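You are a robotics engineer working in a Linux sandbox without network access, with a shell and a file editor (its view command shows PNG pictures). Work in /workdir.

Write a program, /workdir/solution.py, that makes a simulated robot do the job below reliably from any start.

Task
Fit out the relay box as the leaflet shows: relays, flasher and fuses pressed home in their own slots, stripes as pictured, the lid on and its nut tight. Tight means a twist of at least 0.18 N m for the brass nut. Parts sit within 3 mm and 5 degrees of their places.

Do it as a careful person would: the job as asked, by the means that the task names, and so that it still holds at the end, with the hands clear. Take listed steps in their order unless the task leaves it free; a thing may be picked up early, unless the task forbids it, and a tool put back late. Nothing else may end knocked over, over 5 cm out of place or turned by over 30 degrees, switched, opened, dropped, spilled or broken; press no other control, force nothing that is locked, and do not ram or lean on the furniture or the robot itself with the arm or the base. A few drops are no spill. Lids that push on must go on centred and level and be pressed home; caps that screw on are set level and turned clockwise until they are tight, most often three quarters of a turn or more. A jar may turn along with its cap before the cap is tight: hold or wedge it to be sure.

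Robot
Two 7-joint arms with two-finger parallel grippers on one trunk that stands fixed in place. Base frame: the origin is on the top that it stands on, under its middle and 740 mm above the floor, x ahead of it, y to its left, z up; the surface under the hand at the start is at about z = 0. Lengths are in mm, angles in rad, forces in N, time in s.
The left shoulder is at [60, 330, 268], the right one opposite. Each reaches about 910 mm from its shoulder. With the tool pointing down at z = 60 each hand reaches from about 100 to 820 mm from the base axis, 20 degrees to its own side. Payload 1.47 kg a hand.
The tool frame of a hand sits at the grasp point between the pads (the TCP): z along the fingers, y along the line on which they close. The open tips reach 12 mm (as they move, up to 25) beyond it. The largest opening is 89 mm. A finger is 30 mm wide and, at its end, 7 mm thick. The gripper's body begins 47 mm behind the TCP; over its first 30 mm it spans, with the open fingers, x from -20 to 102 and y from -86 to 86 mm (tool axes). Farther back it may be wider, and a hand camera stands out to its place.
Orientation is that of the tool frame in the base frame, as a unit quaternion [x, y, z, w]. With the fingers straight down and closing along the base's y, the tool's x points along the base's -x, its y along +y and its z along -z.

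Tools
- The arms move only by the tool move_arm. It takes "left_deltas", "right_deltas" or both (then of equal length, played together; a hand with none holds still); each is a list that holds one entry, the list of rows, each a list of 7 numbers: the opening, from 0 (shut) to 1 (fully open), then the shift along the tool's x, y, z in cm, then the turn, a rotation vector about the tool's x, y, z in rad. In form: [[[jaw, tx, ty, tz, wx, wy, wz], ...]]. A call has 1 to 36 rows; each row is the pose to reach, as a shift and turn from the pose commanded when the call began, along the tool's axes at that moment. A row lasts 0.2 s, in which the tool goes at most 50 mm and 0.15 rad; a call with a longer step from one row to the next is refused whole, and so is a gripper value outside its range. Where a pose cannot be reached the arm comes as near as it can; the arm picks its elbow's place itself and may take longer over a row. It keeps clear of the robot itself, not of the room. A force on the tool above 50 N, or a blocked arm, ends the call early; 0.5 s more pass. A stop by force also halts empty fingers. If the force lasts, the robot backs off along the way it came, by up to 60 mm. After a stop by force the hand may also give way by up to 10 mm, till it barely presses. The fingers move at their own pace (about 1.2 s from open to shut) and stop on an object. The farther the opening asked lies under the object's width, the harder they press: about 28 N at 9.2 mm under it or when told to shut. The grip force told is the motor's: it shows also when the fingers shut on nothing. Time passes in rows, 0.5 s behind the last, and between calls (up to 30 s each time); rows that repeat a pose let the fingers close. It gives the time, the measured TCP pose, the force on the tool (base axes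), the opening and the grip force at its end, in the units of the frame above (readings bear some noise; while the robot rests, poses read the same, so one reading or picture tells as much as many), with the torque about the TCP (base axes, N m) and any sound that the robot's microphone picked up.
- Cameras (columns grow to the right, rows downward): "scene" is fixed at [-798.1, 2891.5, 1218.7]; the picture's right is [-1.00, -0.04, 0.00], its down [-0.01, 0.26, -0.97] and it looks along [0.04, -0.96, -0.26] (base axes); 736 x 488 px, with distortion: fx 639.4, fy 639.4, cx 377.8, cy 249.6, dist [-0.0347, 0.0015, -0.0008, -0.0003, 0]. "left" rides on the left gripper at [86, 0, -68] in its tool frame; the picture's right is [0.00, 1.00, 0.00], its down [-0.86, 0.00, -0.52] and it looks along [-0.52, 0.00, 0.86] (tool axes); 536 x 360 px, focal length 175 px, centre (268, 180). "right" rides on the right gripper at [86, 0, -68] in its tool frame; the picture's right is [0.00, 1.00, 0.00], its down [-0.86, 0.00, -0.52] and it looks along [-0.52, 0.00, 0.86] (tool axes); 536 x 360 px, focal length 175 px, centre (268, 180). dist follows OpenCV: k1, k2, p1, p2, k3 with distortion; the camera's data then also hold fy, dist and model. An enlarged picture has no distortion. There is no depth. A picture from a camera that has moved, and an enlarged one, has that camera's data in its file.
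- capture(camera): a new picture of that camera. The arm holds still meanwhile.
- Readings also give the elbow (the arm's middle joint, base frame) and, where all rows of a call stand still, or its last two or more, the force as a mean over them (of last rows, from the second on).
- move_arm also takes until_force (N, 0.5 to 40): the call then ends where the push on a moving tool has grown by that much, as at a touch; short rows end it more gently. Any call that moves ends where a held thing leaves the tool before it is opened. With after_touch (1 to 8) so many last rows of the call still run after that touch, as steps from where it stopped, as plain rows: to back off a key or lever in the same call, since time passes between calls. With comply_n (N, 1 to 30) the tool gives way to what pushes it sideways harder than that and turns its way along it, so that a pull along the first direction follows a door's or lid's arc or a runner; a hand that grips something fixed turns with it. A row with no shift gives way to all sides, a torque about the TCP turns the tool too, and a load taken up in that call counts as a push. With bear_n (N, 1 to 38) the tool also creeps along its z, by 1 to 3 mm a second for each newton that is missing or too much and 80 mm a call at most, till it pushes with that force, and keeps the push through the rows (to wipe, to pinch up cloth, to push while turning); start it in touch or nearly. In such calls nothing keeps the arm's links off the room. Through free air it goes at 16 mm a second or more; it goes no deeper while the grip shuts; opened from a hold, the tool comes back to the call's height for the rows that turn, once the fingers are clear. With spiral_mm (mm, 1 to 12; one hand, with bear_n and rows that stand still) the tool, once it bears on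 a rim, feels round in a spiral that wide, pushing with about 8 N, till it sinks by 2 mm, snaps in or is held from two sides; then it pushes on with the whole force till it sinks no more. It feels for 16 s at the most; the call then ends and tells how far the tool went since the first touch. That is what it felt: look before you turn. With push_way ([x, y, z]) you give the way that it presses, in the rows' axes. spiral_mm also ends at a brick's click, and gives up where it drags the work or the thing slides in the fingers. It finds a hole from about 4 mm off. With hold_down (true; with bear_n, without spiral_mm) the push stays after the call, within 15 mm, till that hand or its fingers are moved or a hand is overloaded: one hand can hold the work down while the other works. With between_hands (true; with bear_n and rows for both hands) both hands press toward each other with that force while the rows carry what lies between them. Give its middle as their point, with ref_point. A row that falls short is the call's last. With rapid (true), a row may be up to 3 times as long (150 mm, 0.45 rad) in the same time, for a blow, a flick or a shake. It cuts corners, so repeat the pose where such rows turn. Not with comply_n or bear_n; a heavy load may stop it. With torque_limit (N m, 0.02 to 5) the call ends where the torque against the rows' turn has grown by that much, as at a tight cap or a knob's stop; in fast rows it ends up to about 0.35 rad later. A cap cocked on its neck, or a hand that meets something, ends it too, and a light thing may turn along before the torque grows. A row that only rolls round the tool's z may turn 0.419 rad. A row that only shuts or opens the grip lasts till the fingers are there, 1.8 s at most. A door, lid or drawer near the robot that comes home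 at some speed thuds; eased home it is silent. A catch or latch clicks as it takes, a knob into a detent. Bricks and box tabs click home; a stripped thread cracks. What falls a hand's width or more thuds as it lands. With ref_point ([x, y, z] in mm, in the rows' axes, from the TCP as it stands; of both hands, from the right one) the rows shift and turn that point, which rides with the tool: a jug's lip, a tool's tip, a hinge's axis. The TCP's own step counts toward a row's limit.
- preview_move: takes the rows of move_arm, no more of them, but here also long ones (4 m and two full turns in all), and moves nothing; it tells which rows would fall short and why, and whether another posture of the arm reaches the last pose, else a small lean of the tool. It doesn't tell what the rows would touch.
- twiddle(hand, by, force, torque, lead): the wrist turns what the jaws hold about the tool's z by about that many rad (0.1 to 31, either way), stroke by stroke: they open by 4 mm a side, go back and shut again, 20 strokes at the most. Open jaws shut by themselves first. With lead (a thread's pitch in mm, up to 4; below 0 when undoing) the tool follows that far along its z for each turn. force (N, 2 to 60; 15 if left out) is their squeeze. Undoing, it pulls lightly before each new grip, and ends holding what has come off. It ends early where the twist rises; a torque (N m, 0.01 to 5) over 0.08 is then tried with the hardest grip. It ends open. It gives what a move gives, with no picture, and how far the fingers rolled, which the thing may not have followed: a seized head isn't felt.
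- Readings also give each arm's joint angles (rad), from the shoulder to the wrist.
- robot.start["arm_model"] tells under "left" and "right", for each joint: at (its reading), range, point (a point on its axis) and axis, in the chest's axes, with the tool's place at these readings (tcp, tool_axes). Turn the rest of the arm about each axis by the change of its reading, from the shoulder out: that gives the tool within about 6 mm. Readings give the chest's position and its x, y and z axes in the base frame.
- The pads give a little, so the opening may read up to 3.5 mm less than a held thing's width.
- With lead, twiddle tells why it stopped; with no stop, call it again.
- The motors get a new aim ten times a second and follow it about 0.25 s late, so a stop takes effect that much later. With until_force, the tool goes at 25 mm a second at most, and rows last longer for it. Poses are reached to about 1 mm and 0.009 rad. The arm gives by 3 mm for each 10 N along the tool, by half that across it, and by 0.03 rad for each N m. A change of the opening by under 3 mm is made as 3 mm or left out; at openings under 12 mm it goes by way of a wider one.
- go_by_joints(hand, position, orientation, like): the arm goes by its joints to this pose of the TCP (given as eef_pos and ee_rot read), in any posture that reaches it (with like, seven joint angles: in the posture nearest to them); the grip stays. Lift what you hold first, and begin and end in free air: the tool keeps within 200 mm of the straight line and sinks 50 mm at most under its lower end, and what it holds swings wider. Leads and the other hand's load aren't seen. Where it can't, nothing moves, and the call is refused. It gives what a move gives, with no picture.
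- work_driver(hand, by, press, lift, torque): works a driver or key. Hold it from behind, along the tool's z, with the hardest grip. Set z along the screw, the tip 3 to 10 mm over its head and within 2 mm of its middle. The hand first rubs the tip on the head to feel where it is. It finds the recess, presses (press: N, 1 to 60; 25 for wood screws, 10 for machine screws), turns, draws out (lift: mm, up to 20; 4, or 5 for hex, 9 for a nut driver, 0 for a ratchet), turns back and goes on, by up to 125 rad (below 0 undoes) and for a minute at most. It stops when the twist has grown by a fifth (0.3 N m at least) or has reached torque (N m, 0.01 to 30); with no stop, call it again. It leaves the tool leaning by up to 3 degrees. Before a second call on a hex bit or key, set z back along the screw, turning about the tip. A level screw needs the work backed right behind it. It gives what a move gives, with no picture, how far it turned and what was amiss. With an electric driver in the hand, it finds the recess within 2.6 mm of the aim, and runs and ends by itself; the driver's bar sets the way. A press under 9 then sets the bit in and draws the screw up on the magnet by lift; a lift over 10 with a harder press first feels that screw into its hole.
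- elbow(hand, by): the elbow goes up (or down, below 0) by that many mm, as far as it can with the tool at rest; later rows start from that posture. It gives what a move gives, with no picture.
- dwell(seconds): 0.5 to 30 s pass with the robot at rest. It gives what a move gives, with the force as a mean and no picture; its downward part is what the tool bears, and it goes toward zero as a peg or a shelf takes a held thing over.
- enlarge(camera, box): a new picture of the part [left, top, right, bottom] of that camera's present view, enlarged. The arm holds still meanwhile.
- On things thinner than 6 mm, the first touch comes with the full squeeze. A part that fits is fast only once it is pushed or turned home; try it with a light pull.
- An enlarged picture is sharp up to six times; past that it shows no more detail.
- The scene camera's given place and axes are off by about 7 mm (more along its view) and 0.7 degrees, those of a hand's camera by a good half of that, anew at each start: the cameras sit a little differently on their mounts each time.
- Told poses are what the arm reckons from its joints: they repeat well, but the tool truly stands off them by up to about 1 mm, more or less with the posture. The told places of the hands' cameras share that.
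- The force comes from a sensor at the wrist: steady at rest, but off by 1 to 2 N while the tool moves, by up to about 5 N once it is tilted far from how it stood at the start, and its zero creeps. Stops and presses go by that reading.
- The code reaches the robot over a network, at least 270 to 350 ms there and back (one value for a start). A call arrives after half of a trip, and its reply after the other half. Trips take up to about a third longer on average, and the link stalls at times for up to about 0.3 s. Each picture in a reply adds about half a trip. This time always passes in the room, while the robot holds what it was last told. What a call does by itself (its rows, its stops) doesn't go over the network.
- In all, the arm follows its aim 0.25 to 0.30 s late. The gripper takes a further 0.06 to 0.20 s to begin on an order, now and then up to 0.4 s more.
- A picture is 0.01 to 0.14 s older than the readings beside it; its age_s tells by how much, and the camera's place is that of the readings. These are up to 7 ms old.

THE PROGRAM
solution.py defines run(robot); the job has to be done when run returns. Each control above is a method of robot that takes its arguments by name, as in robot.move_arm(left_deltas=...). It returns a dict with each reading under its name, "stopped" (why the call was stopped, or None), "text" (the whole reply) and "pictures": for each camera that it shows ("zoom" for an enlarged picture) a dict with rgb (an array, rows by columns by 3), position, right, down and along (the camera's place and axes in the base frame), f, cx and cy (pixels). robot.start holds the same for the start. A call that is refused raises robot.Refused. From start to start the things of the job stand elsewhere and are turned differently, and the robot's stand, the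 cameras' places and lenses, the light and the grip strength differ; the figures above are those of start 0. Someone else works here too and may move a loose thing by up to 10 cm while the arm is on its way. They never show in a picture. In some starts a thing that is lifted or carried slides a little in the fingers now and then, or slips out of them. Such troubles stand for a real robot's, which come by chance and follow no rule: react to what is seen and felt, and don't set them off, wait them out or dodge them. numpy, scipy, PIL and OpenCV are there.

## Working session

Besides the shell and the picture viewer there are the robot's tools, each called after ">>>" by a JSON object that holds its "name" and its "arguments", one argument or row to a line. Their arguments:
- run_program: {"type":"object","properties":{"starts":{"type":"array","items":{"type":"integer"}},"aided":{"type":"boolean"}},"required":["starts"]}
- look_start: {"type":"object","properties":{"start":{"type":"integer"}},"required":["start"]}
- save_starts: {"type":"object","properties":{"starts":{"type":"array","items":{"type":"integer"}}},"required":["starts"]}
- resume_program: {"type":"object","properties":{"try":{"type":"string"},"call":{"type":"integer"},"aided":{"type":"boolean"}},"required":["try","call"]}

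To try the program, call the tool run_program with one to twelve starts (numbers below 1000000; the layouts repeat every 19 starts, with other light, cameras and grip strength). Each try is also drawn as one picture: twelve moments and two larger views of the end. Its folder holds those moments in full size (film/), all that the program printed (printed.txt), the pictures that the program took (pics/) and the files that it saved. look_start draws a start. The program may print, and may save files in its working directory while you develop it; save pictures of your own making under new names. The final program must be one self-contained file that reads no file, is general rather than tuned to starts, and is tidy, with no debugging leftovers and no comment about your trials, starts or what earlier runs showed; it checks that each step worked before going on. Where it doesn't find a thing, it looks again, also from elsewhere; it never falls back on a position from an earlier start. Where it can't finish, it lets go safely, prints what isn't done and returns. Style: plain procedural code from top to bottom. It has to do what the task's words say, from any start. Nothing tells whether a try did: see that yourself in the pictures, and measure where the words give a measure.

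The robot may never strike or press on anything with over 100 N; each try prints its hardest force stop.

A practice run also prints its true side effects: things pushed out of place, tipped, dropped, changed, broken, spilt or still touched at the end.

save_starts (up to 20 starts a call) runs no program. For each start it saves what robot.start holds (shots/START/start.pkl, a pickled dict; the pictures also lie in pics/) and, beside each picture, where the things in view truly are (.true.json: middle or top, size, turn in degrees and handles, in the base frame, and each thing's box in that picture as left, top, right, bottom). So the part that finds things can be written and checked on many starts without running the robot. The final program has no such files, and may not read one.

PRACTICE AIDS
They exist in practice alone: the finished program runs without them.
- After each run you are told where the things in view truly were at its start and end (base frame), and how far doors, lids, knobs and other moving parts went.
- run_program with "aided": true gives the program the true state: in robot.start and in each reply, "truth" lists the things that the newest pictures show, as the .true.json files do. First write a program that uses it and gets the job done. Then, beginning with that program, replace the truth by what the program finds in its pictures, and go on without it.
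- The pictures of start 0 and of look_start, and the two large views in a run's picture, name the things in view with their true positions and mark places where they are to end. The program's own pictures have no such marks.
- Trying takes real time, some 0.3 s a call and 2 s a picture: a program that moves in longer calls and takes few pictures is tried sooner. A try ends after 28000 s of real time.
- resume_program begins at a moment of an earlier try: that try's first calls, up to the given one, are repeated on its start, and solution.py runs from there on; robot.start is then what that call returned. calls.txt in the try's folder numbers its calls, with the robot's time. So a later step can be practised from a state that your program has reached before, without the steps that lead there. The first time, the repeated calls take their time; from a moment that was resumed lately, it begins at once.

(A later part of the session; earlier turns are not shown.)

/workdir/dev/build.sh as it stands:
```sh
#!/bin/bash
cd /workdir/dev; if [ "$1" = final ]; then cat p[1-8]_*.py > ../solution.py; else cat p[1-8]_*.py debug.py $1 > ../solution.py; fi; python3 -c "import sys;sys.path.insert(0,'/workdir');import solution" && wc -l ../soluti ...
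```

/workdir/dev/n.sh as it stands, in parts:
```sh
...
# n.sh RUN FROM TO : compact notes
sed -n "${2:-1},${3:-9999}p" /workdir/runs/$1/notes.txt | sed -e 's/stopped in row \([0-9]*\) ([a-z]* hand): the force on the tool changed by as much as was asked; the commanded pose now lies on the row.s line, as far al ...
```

View /workdir/runs/025_start45/film.png

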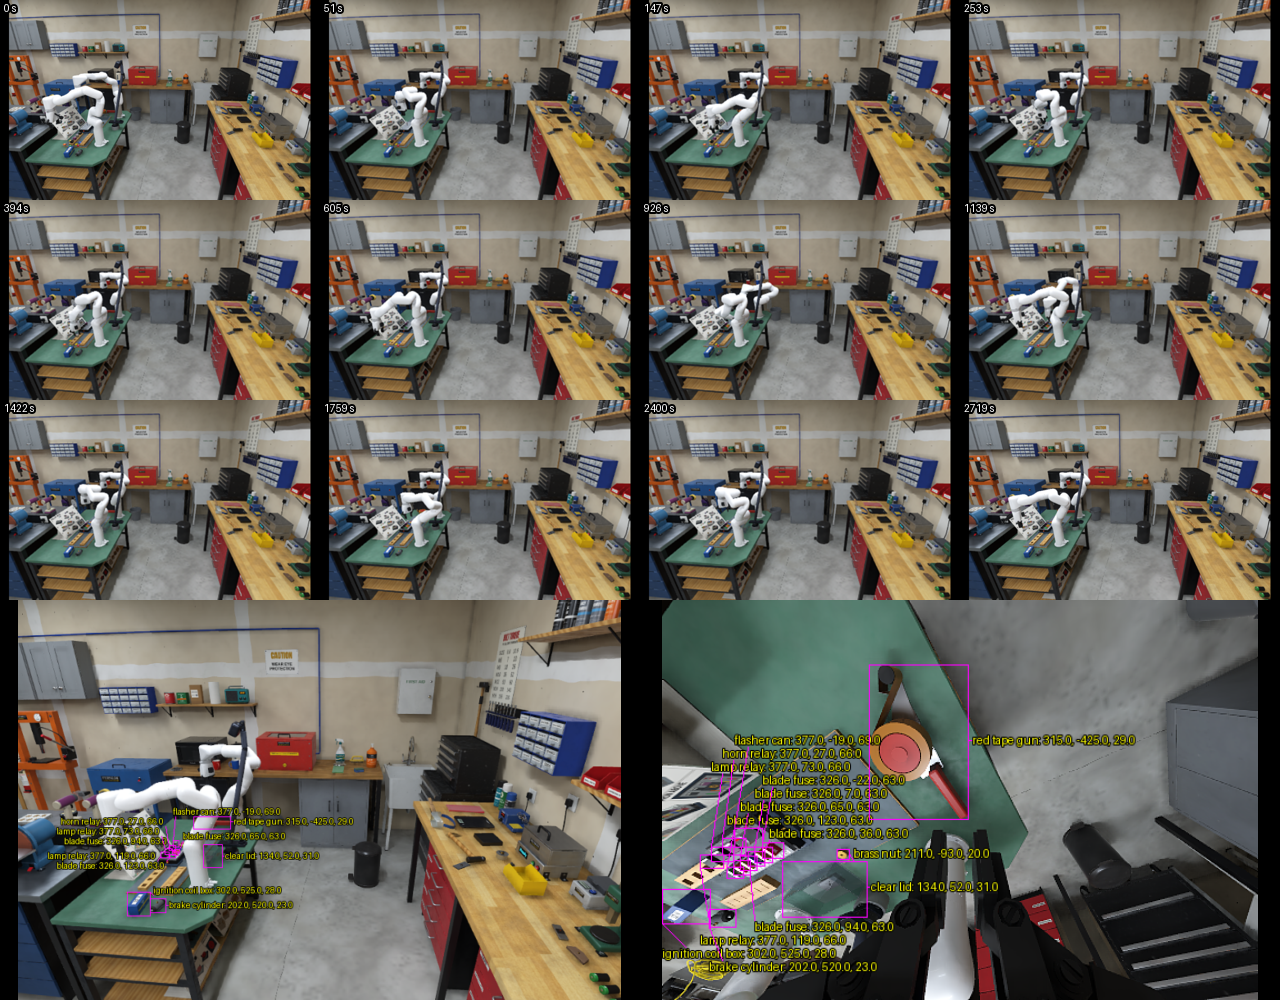

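```bash
cd /workdir; for s in 36 39 40 42 46; do echo "== $s"; grep '\*' runs/024_start$s/notes.txt | sed -e 's/  */ /g' | grep -E 'TROUBLE|no way|nudge|None|survey|END' | cut -c1-140; echo tops $(grep -o '\*top [-0-9.]*' runs/024_start$s/notes.txt | cut -c6-); echo costs $(grep -o '\*picked [a-z ]* cost [0-9.]*' runs/024_start$s/notes.txt | awk '{print $(NF-3) $(NF-2) $NF}'); done
```

```text
== 36
[62 #36] *STEP surveying
[65 #42] *survey left ((55, 230, 370), 25, 17) 25.3s 
[65 #42] *STEP surveying
[107 #52] *survey right ((55, 230, 370), 25, 17) 16.0s 
[1676 #877] *END 336 MB cpu 259
tops 1.6 0.6 0.7 0.7 0.5 0.7 0.3 0.4 0.3 0.7 0.2 0.2
costs lfit0.2 lfit0.3 lfit0.4 lfit0.2 llay4.3 lpass2.7 llay3.6 rpass2.3 lpass2.5 rfit4.2 llay6.4 rpass2.6 llay3.5 rpass2.4 rfit0.6 rlay3.5 rfit0.3
== 39
[60 #37] *STEP surveying
[63 #43] *survey left ((55, 230, 370), 25, 17) 28.2s 
[63 #43] *STEP surveying
[107 #53] *survey right ((55, 230, 370), 25, 17) 15.9s 
[1510 #891] *TROUBLE in hover the nut slipped out of the fingers
[1609 #933] *TROUBLE in hover the nut slipped out of the fingers
[1840 #990] *END 337 MB cpu 275
tops 0.9 1.5 0.9 0.4 0.8 1.1 0.9 0.4 1.0 0.3 0.4 0.5
costs lfit0.2 lfit0.3 lfit0.5 lfit0.1 llay3.5 rpass2.3 llay3.6 rpass2.3 llay3.5 rpass2.3 lpass2.3 llay3.5 rpass2.3 llay3.6 rpass2.4 rfit0.7 lfit0.3 llay3.5 rfit0.3 rfit0.3
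== 40
[56 #36] *STEP surveying
[59 #42] *survey left ((55, 230, 370), 25, 17) 27.1s 
[59 #42] *STEP surveying
[102 #52] *survey right ((55, 230, 370), 25, 17) 14.6s 
[641 #386] *TROUBLE in pick_up the fingers missed the yellow fuse
[1464 #826] *END 328 MB cpu 210
tops 1.1 0.6 0.5 0.3 0.9 1.0 0.7 0.6 0.5 0.5 0.8 0.6
costs lfit0.2 lfit0.3 lfit0.4 lfit0.2 lpass3.6 lfit2.2 llay3.5 lpass2.3 lpass2.7 lpass2.9 lpass2.3 rfit0.7 rfit0.4
== 42
[57 #36] *STEP surveying
[60 #42] *survey left ((55, 230, 370), 25, 17) 25.1s 
[60 #42] *STEP surveying
[101 #52] *survey right ((55, 230, 370), 25, 17) 13.9s 
[1538 #872] *END 333 MB cpu 188
tops 0.8 1.0 0.3 0.7 0.7 0.9 0.8 0.9 0.2 0.9 1.0 0.8
costs lfit0.2 lfit0.3 lfit0.4 lfit0.2 lpass2.7 llay3.5 rpass2.4 llay3.8 lpass2.4 rpass2.4 lpass3.3 llay3.5 rpass2.4 lpass2.3 rfit0.7 lfit0.3
== 46
[58 #37] *STEP surveying
[61 #43] *survey left ((55, 230, 370), 25, 17) 24.6s 
[61 #43] *STEP surveying
[101 #53] *survey right ((55, 230, 370), 25, 17) 14.9s 
[1497 #850] *END 333 MB cpu 196
tops 0.2 0.8 0.4 0.4 -0.2 0.3 0.0 0.4 0.3 0.0 -0.2 -0.4
costs lfit0.2 lfit0.3 lfit0.4 lfit0.2 lpass3.3 lpass2.4 llay3.5 lpass2.4 llay3.5 lpass2.3 rpass2.4 lpass2.6 rfit0.7 rfit0.3
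```

```bash
cd /workdir && dev/build.sh
```

```text
1966 ../solution.py
```

>>> {"name": "run_program", "arguments": {
  "starts": [41,44,47,50,51,53],
  "aided": true
}}

```text
start 41: the program ran to its end; ended at 1943 s after 2067 calls; force stops 1, the hardest at 50 N; side effects: rb nut is still touched; picture: runs/026_start41/film.png
truly, at the start (base frame, mm): clear lid middle [358.0, -231.0, 43.0], turned 64.0 degrees; blade fuse middle [296.0, 296.0, 17.0], turned 59.0 degrees; blade fuse middle [428.0, 343.0, 17.0], turned -70.0 degrees; blade fuse middle [292.0, 358.0, 17.0], turned 88.0 degrees; blade fuse middle [420.0, 277.0, 17.0], turned -26.0 degrees; blade fuse middle [247.0, 160.0, 17.0], turned -131.0 degrees; blade fuse middle [237.0, 236.0, 35.0], turned -90.0 degrees; lamp relay middle [362.0, 375.0, 38.0], turned -90.0 degrees; lamp relay middle [362.0, 207.0, 38.0], turned 0.0 degrees; horn relay middle [362.0, 319.0, 38.0], turned -180.0 degrees; flasher can middle [362.0, 263.0, 41.0], turned -90.0 degrees; brass nut middle [167.0, -32.0, 12.0], turned 24.0 degrees; relay box middle [347.0, 50.0, 69.0], turned -90.0 degrees; wiring board middle [312.0, 50.0, 15.0], turned -90.0 degrees; wiring leaflet middle [567.0, 152.0, 133.0], turned -89.0 degrees
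truly, at the end (base frame, mm): clear lid middle [349.0, 51.0, 80.0], turned 90.0 degrees; blade fuse middle [326.0, 123.0, 63.0], turned 90.0 degrees; blade fuse middle [326.0, 94.0, 63.0], turned 90.0 degrees; blade fuse middle [326.0, 65.0, 63.0], turned 90.0 degrees; blade fuse middle [326.0, 36.0, 63.0], turned 90.0 degrees; blade fuse middle [326.0, 7.0, 63.0], turned 90.0 degrees; blade fuse middle [326.0, -22.0, 63.0], turned -90.0 degrees; lamp relay middle [377.0, 119.0, 66.0], turned -90.0 degrees; lamp relay middle [377.0, 73.0, 66.0], turned -90.0 degrees; horn relay middle [377.0, 27.0, 66.0], turned -90.0 degrees; flasher can middle [377.0, -19.0, 69.0], turned -90.0 degrees; brass nut middle [237.0, 57.0, 167.0], turned -180.0 degrees; wiring board middle [313.0, 50.0, 15.0], turned -90.0 degrees; relay box middle [348.0, 50.0, 69.0], turned -90.0 degrees; wiring leaflet middle [567.0, 152.0, 133.0], turned -89.0 degrees; red tape gun middle [315.0, -425.0, 29.0], turned 0.0 degrees
While fitting the yellow fuse, the yellow fuse is not where it was.
While fitting the yellow fuse, the fingers missed the yellow fuse.
While fitting the nut, the nut slipped out of the fingers.
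While fitting the nut, the right hand did not get where it was sent.
While fitting the nut, the left hand did not get where it was sent.
While fitting the nut, the left hand did not get where it was sent.
While fitting the nut, the left hand did not get where it was sent.
While fitting the nut, the left hand did not get where it was sent.
While fitting the nut, the left hand did not get where it was sent.
While fitting the nut, the left hand did not get where it was sent.
While fitting the nut, the left hand did not get where it was sent.
While fitting the nut, the left hand did not get where it was sent.
Stopped, as fitting the nut went wrong every time. Not done: nut.
While clearing the hands, the left hand did not get where it was sent.
While clearing the hands, the left hand did not get where it was sent.
While clearing the hands, the left hand did not get where it was sent.
While clearing the hands, the left hand did not get where it was sent.
While clearing the hands, the left hand did not get where it was sent.
While clearing the hands, the left hand did not get where it was sent.
While clearing the hands, the left hand did not get where it was sent.
While clearing the hands, the left hand did not get where it was sent.
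While clearing the hands, the left hand did not get where it was sent.
While clearing the hands, the left hand did not get where it was sent.
The hands are not clear, as clearing the hands went wrong every time.

start 44: the program ran to its end; ended at 1589 s after 856 calls; force stops 0; side effects: none; picture: runs/026_start44/film.png
truly, at the start (base frame, mm): clear lid middle [272.0, -341.0, 43.0], turned -80.0 degrees; blade fuse middle [266.0, 228.0, 17.0], turned 161.0 degrees; blade fuse middle [233.0, 288.0, 17.0], turned -59.0 degrees; blade fuse middle [188.0, -17.0, 17.0], turned 30.0 degrees; blade fuse middle [196.0, -84.0, 17.0], turned -95.0 degrees; blade fuse middle [270.0, 185.0, 17.0], turned -63.0 degrees; blade fuse middle [385.0, 232.0, 17.0], turned -15.0 degrees; lamp relay middle [312.0, 275.0, 38.0], turned -90.0 degrees; lamp relay middle [312.0, 107.0, 38.0], turned 0.0 degrees; horn relay middle [312.0, 219.0, 38.0], turned -180.0 degrees; flasher can middle [312.0, 163.0, 41.0], turned -90.0 degrees; brass nut middle [161.0, -343.0, 20.0], turned 134.0 degrees; wiring leaflet middle [522.0, -68.0, 133.0], turned -88.0 degrees; relay box middle [297.0, -50.0, 69.0], turned -90.0 degrees; wiring board middle [262.0, -50.0, 15.0], turned -90.0 degrees; disc sander plug middle [750.0, 92.0, 200.0], turned 180.0 degrees
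truly, at the end (base frame, mm): clear lid middle [298.0, -50.0, 80.0], turned -90.0 degrees; blade fuse middle [276.0, 22.0, 63.0], turned 90.0 degrees; blade fuse middle [276.0, -7.0, 63.0], turned -90.0 degrees; blade fuse middle [276.0, -36.0, 63.0], turned 90.0 degrees; blade fuse middle [276.0, -65.0, 63.0], turned -90.0 degrees; blade fuse middle [276.0, -94.0, 63.0], turned -90.0 degrees; blade fuse middle [276.0, -123.0, 63.0], turned 90.0 degrees; lamp relay middle [327.0, 19.0, 66.0], turned -90.0 degrees; lamp relay middle [327.0, -27.0, 66.0], turned -90.0 degrees; horn relay middle [327.0, -73.0, 66.0], turned -90.0 degrees; flasher can middle [326.0, -119.0, 69.0], turned -90.0 degrees; brass nut middle [298.0, -50.0, 118.0], turned 173.0 degrees; red tape gun middle [265.0, -525.0, 29.0], turned 0.0 degrees; ignition coil box middle [252.0, 425.0, 28.0], turned -84.0 degrees; brake cylinder middle [152.0, 420.0, 23.0], turned -102.0 degrees
While fitting the nut, the fingers missed the nut.
The relay box is fitted out.

start 47: the program ran to its end; ended at 744 s after 533 calls; force stops 0; side effects: none; picture: runs/026_start47/film.png
truly, at the start (base frame, mm): clear lid middle [277.0, -331.0, 43.0], turned -4.0 degrees; blade fuse middle [199.0, -31.0, 17.0], turned 1.0 degrees; blade fuse middle [265.0, 286.0, 17.0], turned 70.0 degrees; blade fuse middle [287.0, 372.0, 17.0], turned 97.0 degrees; blade fuse middle [187.0, 294.0, 35.0], turned -90.0 degrees; blade fuse middle [248.0, 329.0, 17.0], turned -67.0 degrees; blade fuse middle [369.0, 361.0, 17.0], turned 72.0 degrees; lamp relay middle [312.0, 325.0, 38.0], turned -90.0 degrees; lamp relay middle [312.0, 157.0, 38.0], turned 0.0 degrees; horn relay middle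 [312.0, 269.0, 38.0], turned 180.0 degrees; flasher can middle [312.0, 213.0, 41.0], turned -90.0 degrees; brass nut middle [113.0, 23.0, 13.0], turned -88.0 degrees; wiring leaflet middle [513.0, 4.0, 133.0], turned -91.0 degrees; relay box middle [297.0, 0.0, 69.0], turned -90.0 degrees; wiring board middle [262.0, 0.0, 15.0], turned -90.0 degrees; disc sander plug middle [750.0, 142.0, 200.0], turned 180.0 degrees
truly, at the end (base frame, mm): clear lid middle [277.0, -331.0, 43.0], turned -4.0 degrees; blade fuse middle [276.0, 72.0, 63.0], turned 90.0 degrees; blade fuse middle [157.0, 40.0, 17.0], turned 179.0 degrees; blade fuse middle [287.0, 371.0, 17.0], turned 98.0 degrees; blade fuse middle [187.0, 294.0, 35.0], turned -90.0 degrees; blade fuse middle [248.0, 328.0, 17.0], turned -67.0 degrees; blade fuse middle [369.0, 361.0, 17.0], turned 72.0 degrees; lamp relay middle [326.0, 69.0, 66.0], turned -91.0 degrees; lamp relay middle [326.0, 23.0, 66.0], turned -90.0 degrees; horn relay middle [326.0, -23.0, 66.0], turned -90.0 degrees; flasher can middle [326.0, -69.0, 69.0], turned -89.0 degrees; brass nut middle [113.0, 23.0, 13.0], turned -88.0 degrees; wiring board middle [262.0, 0.0, 15.0], turned -90.0 degrees; relay box middle [297.0, 0.0, 69.0], turned -90.0 degrees; winch board middle [212.0, 0.0, -194.0], turned -90.0 degrees; red tape gun middle [265.0, -475.0, 29.0], turned 0.0 degrees
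While fitting the orange fuse, the orange fuse slipped out of the fingers.
While fitting the orange fuse, the left hand did not get where it was sent.
While fitting the orange fuse, the left hand did not get where it was sent.
While fitting the orange fuse, the left hand did not get where it was sent.
While fitting the orange fuse, the left hand did not get where it was sent.
While fitting the orange fuse, the left hand did not get where it was sent.
While fitting the orange fuse, the left hand did not get where it was sent.
While fitting the orange fuse, the left hand did not get where it was sent.
While fitting the orange fuse, the left hand did not get where it was sent.
While fitting the orange fuse, the left hand did not get where it was sent.
Stopped, as fitting the orange fuse went wrong every time. Not done: orange fuse, yellow fuse, blue fuse, yellow fuse, red fuse, lid, nut.
While clearing the hands, the left hand did not get where it was sent.
While clearing the hands, the left hand did not get where it was sent.
While clearing the hands, the left hand did not get where it was sent.
While clearing the hands, the left hand did not get where it was sent.
While clearing the hands, the left hand did not get where it was sent.
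While clearing the hands, the left hand did not get where it was sent.
While clearing the hands, the left hand did not get where it was sent.
While clearing the hands, the left hand did not get where it was sent.
While clearing the hands, the left hand did not get where it was sent.
While clearing the hands, the left hand did not get where it was sent.
The hands are not clear, as clearing the hands went wrong every time.

start 50: the program ran to its end; ended at 1568 s after 868 calls; force stops 0; side effects: none; picture: runs/026_start50/film.png
truly, at the start (base frame, mm): clear lid middle [298.0, -309.0, 43.0], turned -176.0 degrees; blade fuse middle [463.0, 254.0, 10.0], turned -11.0 degrees; blade fuse middle [302.0, 233.0, 17.0], turned 37.0 degrees; blade fuse middle [298.0, 347.0, 17.0], turned -90.0 degrees; blade fuse middle [428.0, 313.0, 17.0], turned -97.0 degrees; blade fuse middle [287.0, 309.0, 17.0], turned -103.0 degrees; blade fuse middle [246.0, 37.0, 17.0], turned -109.0 degrees; lamp relay middle [362.0, 325.0, 38.0], turned -90.0 degrees; lamp relay middle [362.0, 157.0, 38.0], turned 0.0 degrees; horn relay middle [362.0, 269.0, 38.0], turned -180.0 degrees; flasher can middle [362.0, 213.0, 41.0], turned -90.0 degrees; wiring leaflet middle [581.0, -31.0, 133.0], turned -90.0 degrees; relay box middle [347.0, 0.0, 69.0], turned -90.0 degrees; ignition coil box middle [302.0, 475.0, 28.0], turned -84.0 degrees; wiring board middle [312.0, 0.0, 15.0], turned -90.0 degrees; brake cylinder middle [202.0, 470.0, 23.0], turned -102.0 degrees
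truly, at the end (base frame, mm): clear lid middle [349.0, 0.0, 80.0], turned -90.0 degrees; blade fuse middle [326.0, 73.0, 63.0], turned -90.0 degrees; blade fuse middle [326.0, 44.0, 63.0], turned 90.0 degrees; blade fuse middle [326.0, 15.0, 63.0], turned 90.0 degrees; blade fuse middle [326.0, -14.0, 63.0], turned 90.0 degrees; blade fuse middle [326.0, -43.0, 63.0], turned 90.0 degrees; blade fuse middle [326.0, -72.0, 63.0], turned 90.0 degrees; lamp relay middle [377.0, 68.0, 66.0], turned -90.0 degrees; lamp relay middle [377.0, 23.0, 66.0], turned -91.0 degrees; horn relay middle [377.0, -23.0, 66.0], turned -90.0 degrees; flasher can middle [377.0, -69.0, 69.0], turned -91.0 degrees; brass nut middle [348.0, 0.0, 118.0], turned -106.0 degrees; red tape gun middle [315.0, -475.0, 29.0], turned 0.0 degrees; ignition coil box middle [302.0, 475.0, 28.0], turned -84.0 degrees; brake cylinder middle [202.0, 470.0, 23.0], turned -102.0 degrees
The relay box is fitted out.

start 51: the program ran to its end; ended at 1223 s after 713 calls; force stops 0; side effects: none; picture: runs/026_start51/film.png
truly, at the start (base frame, mm): clear lid middle [361.0, -322.0, 43.0], turned -82.0 degrees; blade fuse middle [433.0, 261.0, 17.0], turned -41.0 degrees; blade fuse middle [432.0, 305.0, 17.0], turned 59.0 degrees; blade fuse middle [249.0, -54.0, 17.0], turned -170.0 degrees; blade fuse middle [267.0, 324.0, 15.0], turned 90.0 degrees; blade fuse middle [285.0, 215.0, 17.0], turned -104.0 degrees; blade fuse middle [315.0, 311.0, 17.0], turned 58.0 degrees; lamp relay middle [362.0, 275.0, 38.0], turned -90.0 degrees; lamp relay middle [362.0, 107.0, 38.0], turned 0.0 degrees; horn relay middle [362.0, 219.0, 38.0], turned -180.0 degrees; flasher can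 middle [362.0, 163.0, 41.0], turned -90.0 degrees; brass nut middle [215.0, -98.0, 20.0], turned 95.0 degrees; relay box middle [347.0, -50.0, 69.0], turned -90.0 degrees; wiring leaflet middle [573.0, -67.0, 133.0], turned -89.0 degrees; wiring board middle [312.0, -50.0, 15.0], turned -90.0 degrees; ignition coil box middle [302.0, 425.0, 28.0], turned -84.0 degrees
truly, at the end (base frame, mm): clear lid middle [361.0, -322.0, 43.0], turned -82.0 degrees; blade fuse middle [326.0, 22.0, 63.0], turned 90.0 degrees; blade fuse middle [325.0, -7.0, 63.0], turned 90.0 degrees; blade fuse middle [249.0, -54.0, 17.0], turned -167.0 degrees; blade fuse middle [256.0, 353.0, 5.0], turned 95.0 degrees; blade fuse middle [326.0, -36.0, 63.0], turned 90.0 degrees; blade fuse middle [315.0, 311.0, 17.0], turned 58.0 degrees; lamp relay middle [376.0, 19.0, 66.0], turned -89.0 degrees; lamp relay middle [376.0, -27.0, 66.0], turned -90.0 degrees; horn relay middle [376.0, -73.0, 66.0], turned -90.0 degrees; flasher can middle [376.0, -119.0, 69.0], turned -90.0 degrees; brass nut middle [215.0, -98.0, 20.0], turned 95.0 degrees; red tape gun middle [315.0, -525.0, 29.0], turned 0.0 degrees; ignition coil box middle [302.0, 425.0, 28.0], turned -84.0 degrees; brake cylinder middle [202.0, 420.0, 23.0], turned -102.0 degrees
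While fitting the blue fuse, the fingers missed the blue fuse.
While fitting the blue fuse, there is no way to get at the blue fuse.
While fitting the blue fuse, there is no way to get at the blue fuse.
While fitting the blue fuse, there is no way to get at the blue fuse.
While fitting the blue fuse, there is no way to get at the blue fuse.
While fitting the blue fuse, there is no way to get at the blue fuse.
While fitting the blue fuse, the blue fuse is nowhere to be seen.
While fitting the blue fuse, the blue fuse is nowhere to be seen.
While fitting the blue fuse, the blue fuse is nowhere to be seen.
While fitting the blue fuse, the blue fuse is nowhere to be seen.
Stopped, as fitting the blue fuse went wrong every time. Not done: blue fuse, yellow fuse, red fuse, lid, nut.

start 53: the program ran to its end; ended at 1614 s after 884 calls; force stops 0; side effects: none; picture: runs/026_start53/film.png
truly, at the start (base frame, mm): clear lid middle [393.0, -252.0, 43.0], turned 96.0 degrees; blade fuse middle [313.0, 239.0, 17.0], turned 45.0 degrees; blade fuse middle [320.0, 335.0, 17.0], turned -52.0 degrees; blade fuse middle [282.0, 289.0, 17.0], turned 146.0 degrees; blade fuse middle [458.0, 341.0, 11.0], turned 0.0 degrees; blade fuse middle [406.0, 314.0, 17.0], turned 156.0 degrees; blade fuse middle [274.0, 372.0, 17.0], turned 85.0 degrees; lamp relay middle [362.0, 325.0, 38.0], turned -90.0 degrees; lamp relay middle [362.0, 157.0, 38.0], turned 0.0 degrees; horn relay middle [362.0, 269.0, 38.0], turned -180.0 degrees; flasher can middle [362.0, 213.0, 41.0], turned -90.0 degrees; wiring leaflet middle [584.0, -56.0, 133.0], turned -91.0 degrees; relay box middle [347.0, 0.0, 69.0], turned -90.0 degrees; ignition coil box middle [302.0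, 475.0, 28.0], turned -84.0 degrees; wiring board middle [312.0, 0.0, 15.0], turned -90.0 degrees; brake cylinder middle [202.0, 470.0, 23.0], turned -102.0 degrees
truly, at the end (base frame, mm): clear lid middle [349.0, 1.0, 80.0], turned 90.0 degrees; blade fuse middle [326.0, 73.0, 63.0], turned 90.0 degrees; blade fuse middle [326.0, 44.0, 63.0], turned 90.0 degrees; blade fuse middle [326.0, 15.0, 63.0], turned 90.0 degrees; blade fuse middle [326.0, -14.0, 63.0], turned -90.0 degrees; blade fuse middle [326.0, -43.0, 63.0], turned 90.0 degrees; blade fuse middle [326.0, -72.0, 63.0], turned 90.0 degrees; lamp relay middle [377.0, 69.0, 66.0], turned -91.0 degrees; lamp relay middle [377.0, 23.0, 66.0], turned -91.0 degrees; horn relay middle [377.0, -23.0, 66.0], turned -90.0 degrees; flasher can middle [377.0, -69.0, 69.0], turned -90.0 degrees; brass nut middle [348.0, 0.0, 118.0], turned -162.0 degrees; red tape gun middle [315.0, -475.0, 29.0], turned 0.0 degrees; ignition coil box middle [302.0, 475.0, 28.0], turned -84.0 degrees; brake cylinder middle [202.0, 470.0, 23.0], turned -102.0 degrees
The relay box is fitted out.
```

```bash
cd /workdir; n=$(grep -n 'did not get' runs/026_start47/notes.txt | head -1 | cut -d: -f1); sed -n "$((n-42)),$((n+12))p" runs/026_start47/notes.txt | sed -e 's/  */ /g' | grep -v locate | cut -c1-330
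```

```text
[613 #365] pic 81 r survey
[613 #366] pic 82 r survey
[613 #367] pic 83 r survey
[613 #368] pic 84 r survey
[613 #369] pic 85 r survey
[613 #370] pic 86 r survey
[613 #370] *survey right ((-40, 290, 300), 90, 15) 0.2s 
 orange fuse [215. 122. 23.] z[0. 0. 1.] m0.89 
 hints [('orange fuse', 313, 159, 45)]
[621 #372] mv17 r [ 319.6 -519.9 340.2] l0 c150 F [0.0, 0.1, -0.1] w 15.2 g 0.1 q -0.6 -0.5 -0.0 2.2 -0.0 1.5 -0.1 
[625 #374] mv11 l [178.4 185.7 175.6] l0 c120 F [0.0, 0.4, -0.1] w 60.4 g 0.0 q 0.5 -1.2 0.3 3.0 0.3 1.3 -0.4 
[625 #375] pic 87 l close_views
[628 #376] mv2 l [220.1 113.5 175.7] l0 c120 F [-0.2, 0.3, -0.3] w 60.4 g 0.0 q 0.5 -0.7 0.4 2.8 0.3 1.1 -0.4 
[628 #377] pic 88 l close_views
[628 #377] *examine orange fuse [215. 122. 23.] -> orange fuse [216. 120. 24.] z[ 0.05 -0.54 0.84] m0.85 5.9s
[638 #379] mv7 l [216.9 103.8 140.4] l18 c97 F [0.2, 0.4, 0.2] w 38.4 g 0.1 q 0.4 -0.4 0.6 2.6 0.1 1.1 -0.5 
[640 #380] mv1 l [216.3 104.5 106. ] l18 c97 F [0.0, 0.0, 0.3] w 38.4 g 0.0 q 0.4 -0.3 0.6 2.6 0.0 1.0 -0.5 {'until_force': 8}
[640 #381] pic 89 l pick_up
[645 #382] mv20 l [215.4 120.5 53.1] l18 c96 F [-0.1, 0.2, 0.0] w 38.4 g 0.0 q 0.4 -0.2 0.7 2.7 -0.1 0.8 -0.4 {'until_force': 6}
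[647 #383] mv1 l [215.4 120.4 53.3] l18 c96 F [0.3, -0.2, 0.7] w 29.2 g 28.0 q 0.4 -0.2 0.7 2.7 -0.1 0.8 -0.4 
[648 #384] mv3 l [214.9 121.1 73.9] l18 c96 F [0.0, 0.0, -0.1] w 29.2 g 28.2 q 0.4 -0.2 0.6 2.7 0.0 0.9 -0.4 
[650 #385] mv1 l [215.4 111.3 102.2] l18 c96 F [0.4, 0.0, -0.4] w 29.2 g 27.4 q 0.4 -0.3 0.6 2.7 0.0 1.0 -0.5 
[650 #385] *picked orange fuse l lay cost 4.4 w29 gap4.5 [215.2 120.6 53.7] l18 c96
[652 #387] mv8 l [157.8 36.8 140.2] l48 c90 F [-0.2, 0.2, 0.3] w 29.2 g 28.5 q 0.6 0.4 0.9 2.0 -0.3 1.7 0.1 
[656 #388] mv2 l [157.6 36.5 93.9] l48 c90 F [0.3, -0.3, 0.3] w 29.2 g 28.2 q 0.6 0.5 0.8 2.1 -0.4 1.6 0.1 {'until_force': 8}
[661 #389] mv21 l [157.3 35.6 47. ] l48 c90 F [0.0, 0.4, 1.1] w 29.2 g 27.4 q 0.7 0.6 0.7 2.0 -0.4 1.5 0.2 {'until_force': 4} stopped in row 20 (left hand): the force on the tool changed by as much as was asked; the commanded pose now lies on the row's line, as far along as the tool got
[662 #390] mv1 l [157.2 35.7 47.9] l48 c90 F [-0.2, -0.3, 0.3] w 29.2 g 27.2 q 0.7 0.6 0.8 2.0 -0.4 1.5 0.2 
[663 #391] mv1 l [157.2 35.9 47.7] l48 c90 F [-0.2, -0.3, 0.3] w 37.2 g 0.1 q 0.7 0.6 0.8 2.0 -0.4 1.5 0.2 
[664 #392] mv2 l [157.1 3.6 76.7] l48 c90 F [-0.3, -0.2, 0.4] w 37.2 g 0.0 q 0.7 0.6 0.8 1.9 -0.4 1.7 0.2 left hand out of reach, approached as far as the arm can: row 2 (row 2: the arm would meet the other arm; short by 6.0 mm and 0.0 rad)
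[664 #393] preview l 24 [320. 520. 340.] l0 c-150 left hand would fall short: row 1, 2, 3 (row 1: the arm would meet the other arm; short by 32.0 mm and 0.0 rad; another posture of the arm reaches the last pose)
[664 #394] preview l 25 [320. 520. 340.] l0 c-150 left hand would fall short: row 1, 2, 3, 4 (row 1: the arm would meet the other arm; short by 38.0 mm and 0.0 rad; another posture of the arm reaches the last pose)
[664 #395] preview l 26 [320. 520. 340.] l0 c-150 left hand would fall short: row 1, 2, 3, 4, 5, 6 (row 1: the arm would meet the other arm; short by 41.0 mm and 0.0 rad; another posture of the arm reaches the last pose)
[664 #396] preview l 24 [320. 520. 340.] l0 c-150 left hand would fall short: row 1, 2, 3 (row 1: the arm would meet the other arm; short by 32.0 mm and 0.0 rad; another posture of the arm reaches the last pose)
[664 #397] preview l 26 [320. 520. 340.] l0 c-150 left hand would fall short: row 1, 2, 3, 4, 5 (row 1: the arm would meet the other arm; short by 41.0 mm and 0.0 rad; another posture of the arm reaches the last pose)
[667 #398] mv5 l [157.3 3.8 76.5] l48 c90 F [-0.3, -0.4, 0.6] w 37.2 g 0.0 q 0.7 0.6 0.8 1.9 -0.4 1.7 0.2 left hand out of reach, approached as far as the arm can: row 1 (row 1: the arm would meet the other arm; short by 37.0 mm and 0.0 rad)
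[667 #398] *TROUBLE in park the left hand did not get where it was sent
[668 #399] mv2 l [157.3 3.8 76.5] l48 c90 F [-0.2, -0.2, 0.6] w 37.2 g 0.0 q 0.7 0.6 0.8 1.9 -0.4 1.7 0.2 left hand out of reach, approached as far as the arm can: row 1 (row 1: the arm would meet the other arm; short by 25.0 mm and 0.0 rad)
[668 #400] preview l 24 [320. 520. 340.] l0 c-150 left hand would fall short: row 1, 2, 3 (row 1: the arm would meet the other arm; short by 32.0 mm and 0.0 rad; another posture of the arm reaches the last pose)
[668 #401] preview l 25 [320. 520. 340.] l0 c-150 left hand would fall short: row 1, 2, 3, 4 (row 1: the arm would meet the other arm; short by 38.0 mm and 0.0 rad; another posture of the arm reaches the last pose)
[668 #402] preview l 26 [320. 520. 340.] l0 c-150 left hand would fall short: row 1, 2, 3, 4, 5, 6 (row 1: the arm would meet the other arm; short by 41.0 mm and 0.0 rad; another posture of the arm reaches the last pose)
[668 #403] preview l 24 [320. 520. 340.] l0 c-150 left hand would fall short: row 1, 2, 3 (row 1: the arm would meet the other arm; short by 32.0 mm and 0.0 rad; another posture of the arm reaches the last pose)
[668 #404] preview l 26 [320. 520. 340.] l0 c-150 left hand would fall short: row 1, 2, 3, 4, 5 (row 1: the arm would meet the other arm; short by 41.0 mm and 0.0 rad; another posture of the arm reaches the last pose)
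[671 #405] mv5 l [157.3 3.8 76.5] l48 c90 F [-0.2, -0.1, 0.5] w 37.2 g 0.1 q 0.7 0.6 0.8 1.9 -0.4 1.7 0.2 left hand out of reach, approached as far as the arm can: row 1 (row 1: the arm would meet the other arm; short by 37.0 mm and 0.0 rad)
[671 #405] *TROUBLE in park the left hand did not get where it was sent
[672 #406] mv2 l [157.3 3.8 76.5] l48 c90 F [-0.3, -0.1, 0.5] w 37.2 g 0.0 q 0.7 0.6 0.8 1.9 -0.4 1.7 0.2 left hand out of reach, approached as far as the arm can: row 1 (row 1: the arm would meet the other arm; short by 25.0 mm and 0.0 rad)
[672 #407] preview l 24 [320. 520. 340.] l0 c-150 left hand would fall short: row 1, 2, 3 (row 1: the arm would meet the other arm; short by 32.0 mm and 0.0 rad; another posture of the arm reaches the last pose)
[672 #408] preview l 25 [320. 520. 340.] l0 c-150 left hand would fall short: row 1, 2, 3, 4 (row 1: the arm would meet the other arm; short by 38.0 mm and 0.0 rad; another posture of the arm reaches the last pose)
[672 #409] preview l 26 [320. 520. 340.] l0 c-150 left hand would fall short: row 1, 2, 3, 4, 5, 6 (row 1: the arm would meet the other arm; short by 41.0 mm and 0.0 rad; another posture of the arm reaches the last pose)
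```

```bash
cd /workdir && n=$(grep -n 'did not get' runs/026_start41/notes.txt | head -1 | cut -d: -f1); sed -n "$((n-50)),$((n+40))p" runs/026_start41/notes.txt | sed -e 's/  */ /g' | grep -vE 'locate|preview' | cut -c1-300 | head -60; grep -c preview runs/026_start41/notes.txt
```

```text
[1397 #829] mv3 r [ 319.8 -520.4 340.5] l0 c150 F [0.4, 1.0, 0.6] w 14.7 g 0.0 q -0.4 -0.5 -0.2 2.2 -0.1 1.5 0.0 stops so far: 1, the hardest at 50 N
[1401 #831] mv11 r [ 163.2 -157.1 171.5] l0 c-120 F [0.8, 0.3, 0.6] w 60.1 g 0.0 q 0.5 -1.1 0.5 2.9 0.4 1.3 -0.4 stops so far: 1, the hardest at 50 N
[1401 #832] pic 157 r close_views
[1403 #833] mv2 r [208.7 -82.3 171.4] l1 c-120 F [0.2, 0.6, 0.8] w 60.1 g 0.0 q 0.4 -0.7 0.6 2.7 0.4 1.1 -0.4 stops so far: 1, the hardest at 50 N
[1403 #834] pic 158 r close_views
[1403 #834] *examine nut [202. -92. 20.] -> nut [ 226. -110. 20.] z[ 0. -0. -1.] m0.74 3.5s
[1408 #836] mv3 r [ 187.5 -174.9 170.4] l1 c-120 F [0.3, 0.8, 0.6] w 60.1 g 0.0 q 0.5 -1.1 0.4 2.9 0.4 1.3 -0.5 stops so far: 1, the hardest at 50 N
[1408 #837] pic 159 r close_views
[1410 #838] mv2 r [ 230.3 -101.3 171. ] l0 c-120 F [0.3, 0.8, 1.0] w 60.1 g 0.1 q 0.4 -0.7 0.5 2.7 0.4 1.1 -0.4 stops so far: 1, the hardest at 50 N
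[1410 #839] pic 160 r close_views
[1410 #839] *examine nut [ 226. -110. 20.] -> nut [ 226. -110. 20.] z[ 0. -0. -1.] m0.78 2.9s
[1423 #841] mv2 r [ 221.1 -122. 139.4] l0 c-112 F [0.1, 0.8, 0.5] w 23.1 g 0.0 q 0.4 -0.7 0.5 2.9 0.4 1.0 -0.6 stops so far: 1, the hardest at 50 N
[1426 #842] mv1 r [ 220.7 -122.4 103.8] l0 c-112 F [0.2, 0.6, 0.8] w 23.1 g 0.1 q 0.4 -0.6 0.5 2.9 0.4 0.8 -0.6 {'until_force': 8} stops so far: 1, the hardest at 50 N
[1426 #843] pic 161 r pick_up
[1431 #844] mv20 r [ 221.6 -121.8 48.6] l0 c-112 F [0.3, 0.5, 0.6] w 23.1 g 0.1 q 0.4 -0.4 0.6 3.0 0.4 0.5 -0.6 {'until_force': 6} stops so far: 1, the hardest at 50 N
[1433 #845] mv1 r [ 221.7 -121.7 48.7] l0 c-112 F [0.4, 0.7, 0.8] w 14.1 g 28.1 q 0.4 -0.4 0.6 3.0 0.4 0.5 -0.6 stops so far: 1, the hardest at 50 N
[1434 #846] mv3 r [ 221.4 -122.1 69.2] l0 c-112 F [0.1, 0.3, 0.1] w 14.1 g 27.6 q 0.4 -0.5 0.6 2.9 0.4 0.6 -0.6 stops so far: 1, the hardest at 50 N
[1435 #847] mv1 r [ 221.1 -121.8 98.9] l0 c-112 F [0.5, 0.6, 0.4] w 14.1 g 28.0 q 0.4 -0.6 0.6 2.9 0.4 0.8 -0.6 stops so far: 1, the hardest at 50 N
[1435 #847] *picked nut r pass cost 3.7 w14 gap4.5 [ 221.5 -121.8 48.7] l0 c-112
[1441 #849] mv20 r [237.7 28.8 163.8] l90 c-180 F [0.5, 0.5, 0.4] w 14.1 g 27.9 q 1.1 0.0 -0.5 2.9 2.2 1.5 -3.0 stops so far: 1, the hardest at 50 N
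[1443 #850] mv1 r [237.3 28.6 136.7] l90 c-180 F [0.2, 0.6, 0.3] w 14.1 g 27.9 q 1.1 0.2 -0.5 2.9 2.2 1.6 -3.0 {'until_force': 8} stops so far: 1, the hardest at 50 N
[1443 #851] pic 162 r measure_grip
[1443 #851] deck r [0.7 1.4 0.6] [ 0.2 -0.2 0. ] 0.93
[1443 #852] pic 163 r measure_grip
[1443 #853] pic 164 l measure_grip
[1443 #853] deck l [-0.5 -0.7 -0.8] [-0. 0.1 0. ] 0.87
[1443 #853] grip err [-0.4 -1. -0.6] mid [0.91 0.58 0.74] rot [-0.07 0.59 0. ] score [0.71 0.71 0.7 0.69]
[1450 #856] mv12 l [238.1 169.8 189.9] l89 c-180 F [1.5, 0.1, 1.1] w 42.0 g 0.1 q 0.1 -0.2 -0.6 3.0 1.0 1.6 -0.7 stops so far: 1, the hardest at 50 N
[1452 #857] mv1 l [238.2 167.9 150. ] l90 c180 F [1.2, 0.3, 1.0] w 42.0 g 0.0 q 0.1 0.1 -0.6 2.9 1.1 1.7 -1.0 {'until_force': 8} stops so far: 1, the hardest at 50 N
[1454 #858] mv2 l [237.8 117.6 150. ] l90 c180 F [0.9, 0.7, 0.9] w 42.0 g 0.0 q 0.2 0.0 -0.4 3.0 1.4 1.6 -0.9 stops so far: 1, the hardest at 50 N
[1454 #859] pic 165 l hand_over
[1458 #860] mv14 l [238.8 84.4 149.1] l89 c-179 F [0.8, 0.8, 1.1] w 42.0 g 0.1 q 0.3 0.0 -0.3 3.0 1.6 1.6 -0.9 {'until_force': 6} stops so far: 1, the hardest at 50 N
[1460 #861] mv1 l [238.4 84.5 148.7] l89 c-180 F [0.9, 1.6, 1.3] w 26.8 g 28.1 q 0.3 0.0 -0.3 3.0 1.6 1.6 -0.9 stops so far: 1, the hardest at 50 N
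[1461 #862] mv1 r [237.1 28.6 137. ] l90 c-180 F [0.1, 0.3, 0.6] w 29.9 g 0.0 q 1.1 0.2 -0.5 2.9 2.2 1.6 -3.0 stops so far: 1, the hardest at 50 N
[1462 #863] mv2 r [237.2 -55.8 137.7] l90 c-90 F [0.3, -0.1, 0.9] w 29.9 g 0.1 q 1.4 0.3 -1.1 3.0 1.8 1.8 -3.1 stops so far: 1, the hardest at 50 N
[1467 #874] mv3 r [237.5 -56.2 162.3] l90 c-180 F [0.1, -0.2, 0.7] w 29.9 g 0.1 q 1.4 -0.2 -1.3 3.0 1.7 1.4 -3.0 right hand out of reach, approached as far as the arm can: row 1 (row 1: the arm would meet the robot's body; short by 16.0 mm and 0.0 rad) stops so far: 1, the hardest at 50 N
[1467 #874] *TROUBLE in park the right hand did not get where it was sent
[1468 #875] mv2 r [236.9 -59.2 162.2] l90 c-180 F [0.1, 0.7, 0.7] w 29.9 g 0.0 q 1.4 -0.2 -1.3 3.0 1.7 1.4 -3.0 right hand out of reach, approached as far as the arm can: row 1 (row 1: the arm would meet the robot's body; short by 22.0 mm and 0.0 rad) stops so far: 1, the hardest at 50 N
[1470 #876] mv4 l [237.7 83.6 167.2] l89 c-180 F [0.9, 0.6, 0.2] w 26.8 g 28.1 q -0.0 -0.1 0.0 3.1 1.6 1.6 -0.8 left hand out of reach, approached as far as the arm can: row 3 (row 3: the arm would meet the robot's body; short by 8.0 mm and 0.0 rad) stops so far: 1, the hardest at 50 N
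1149
```

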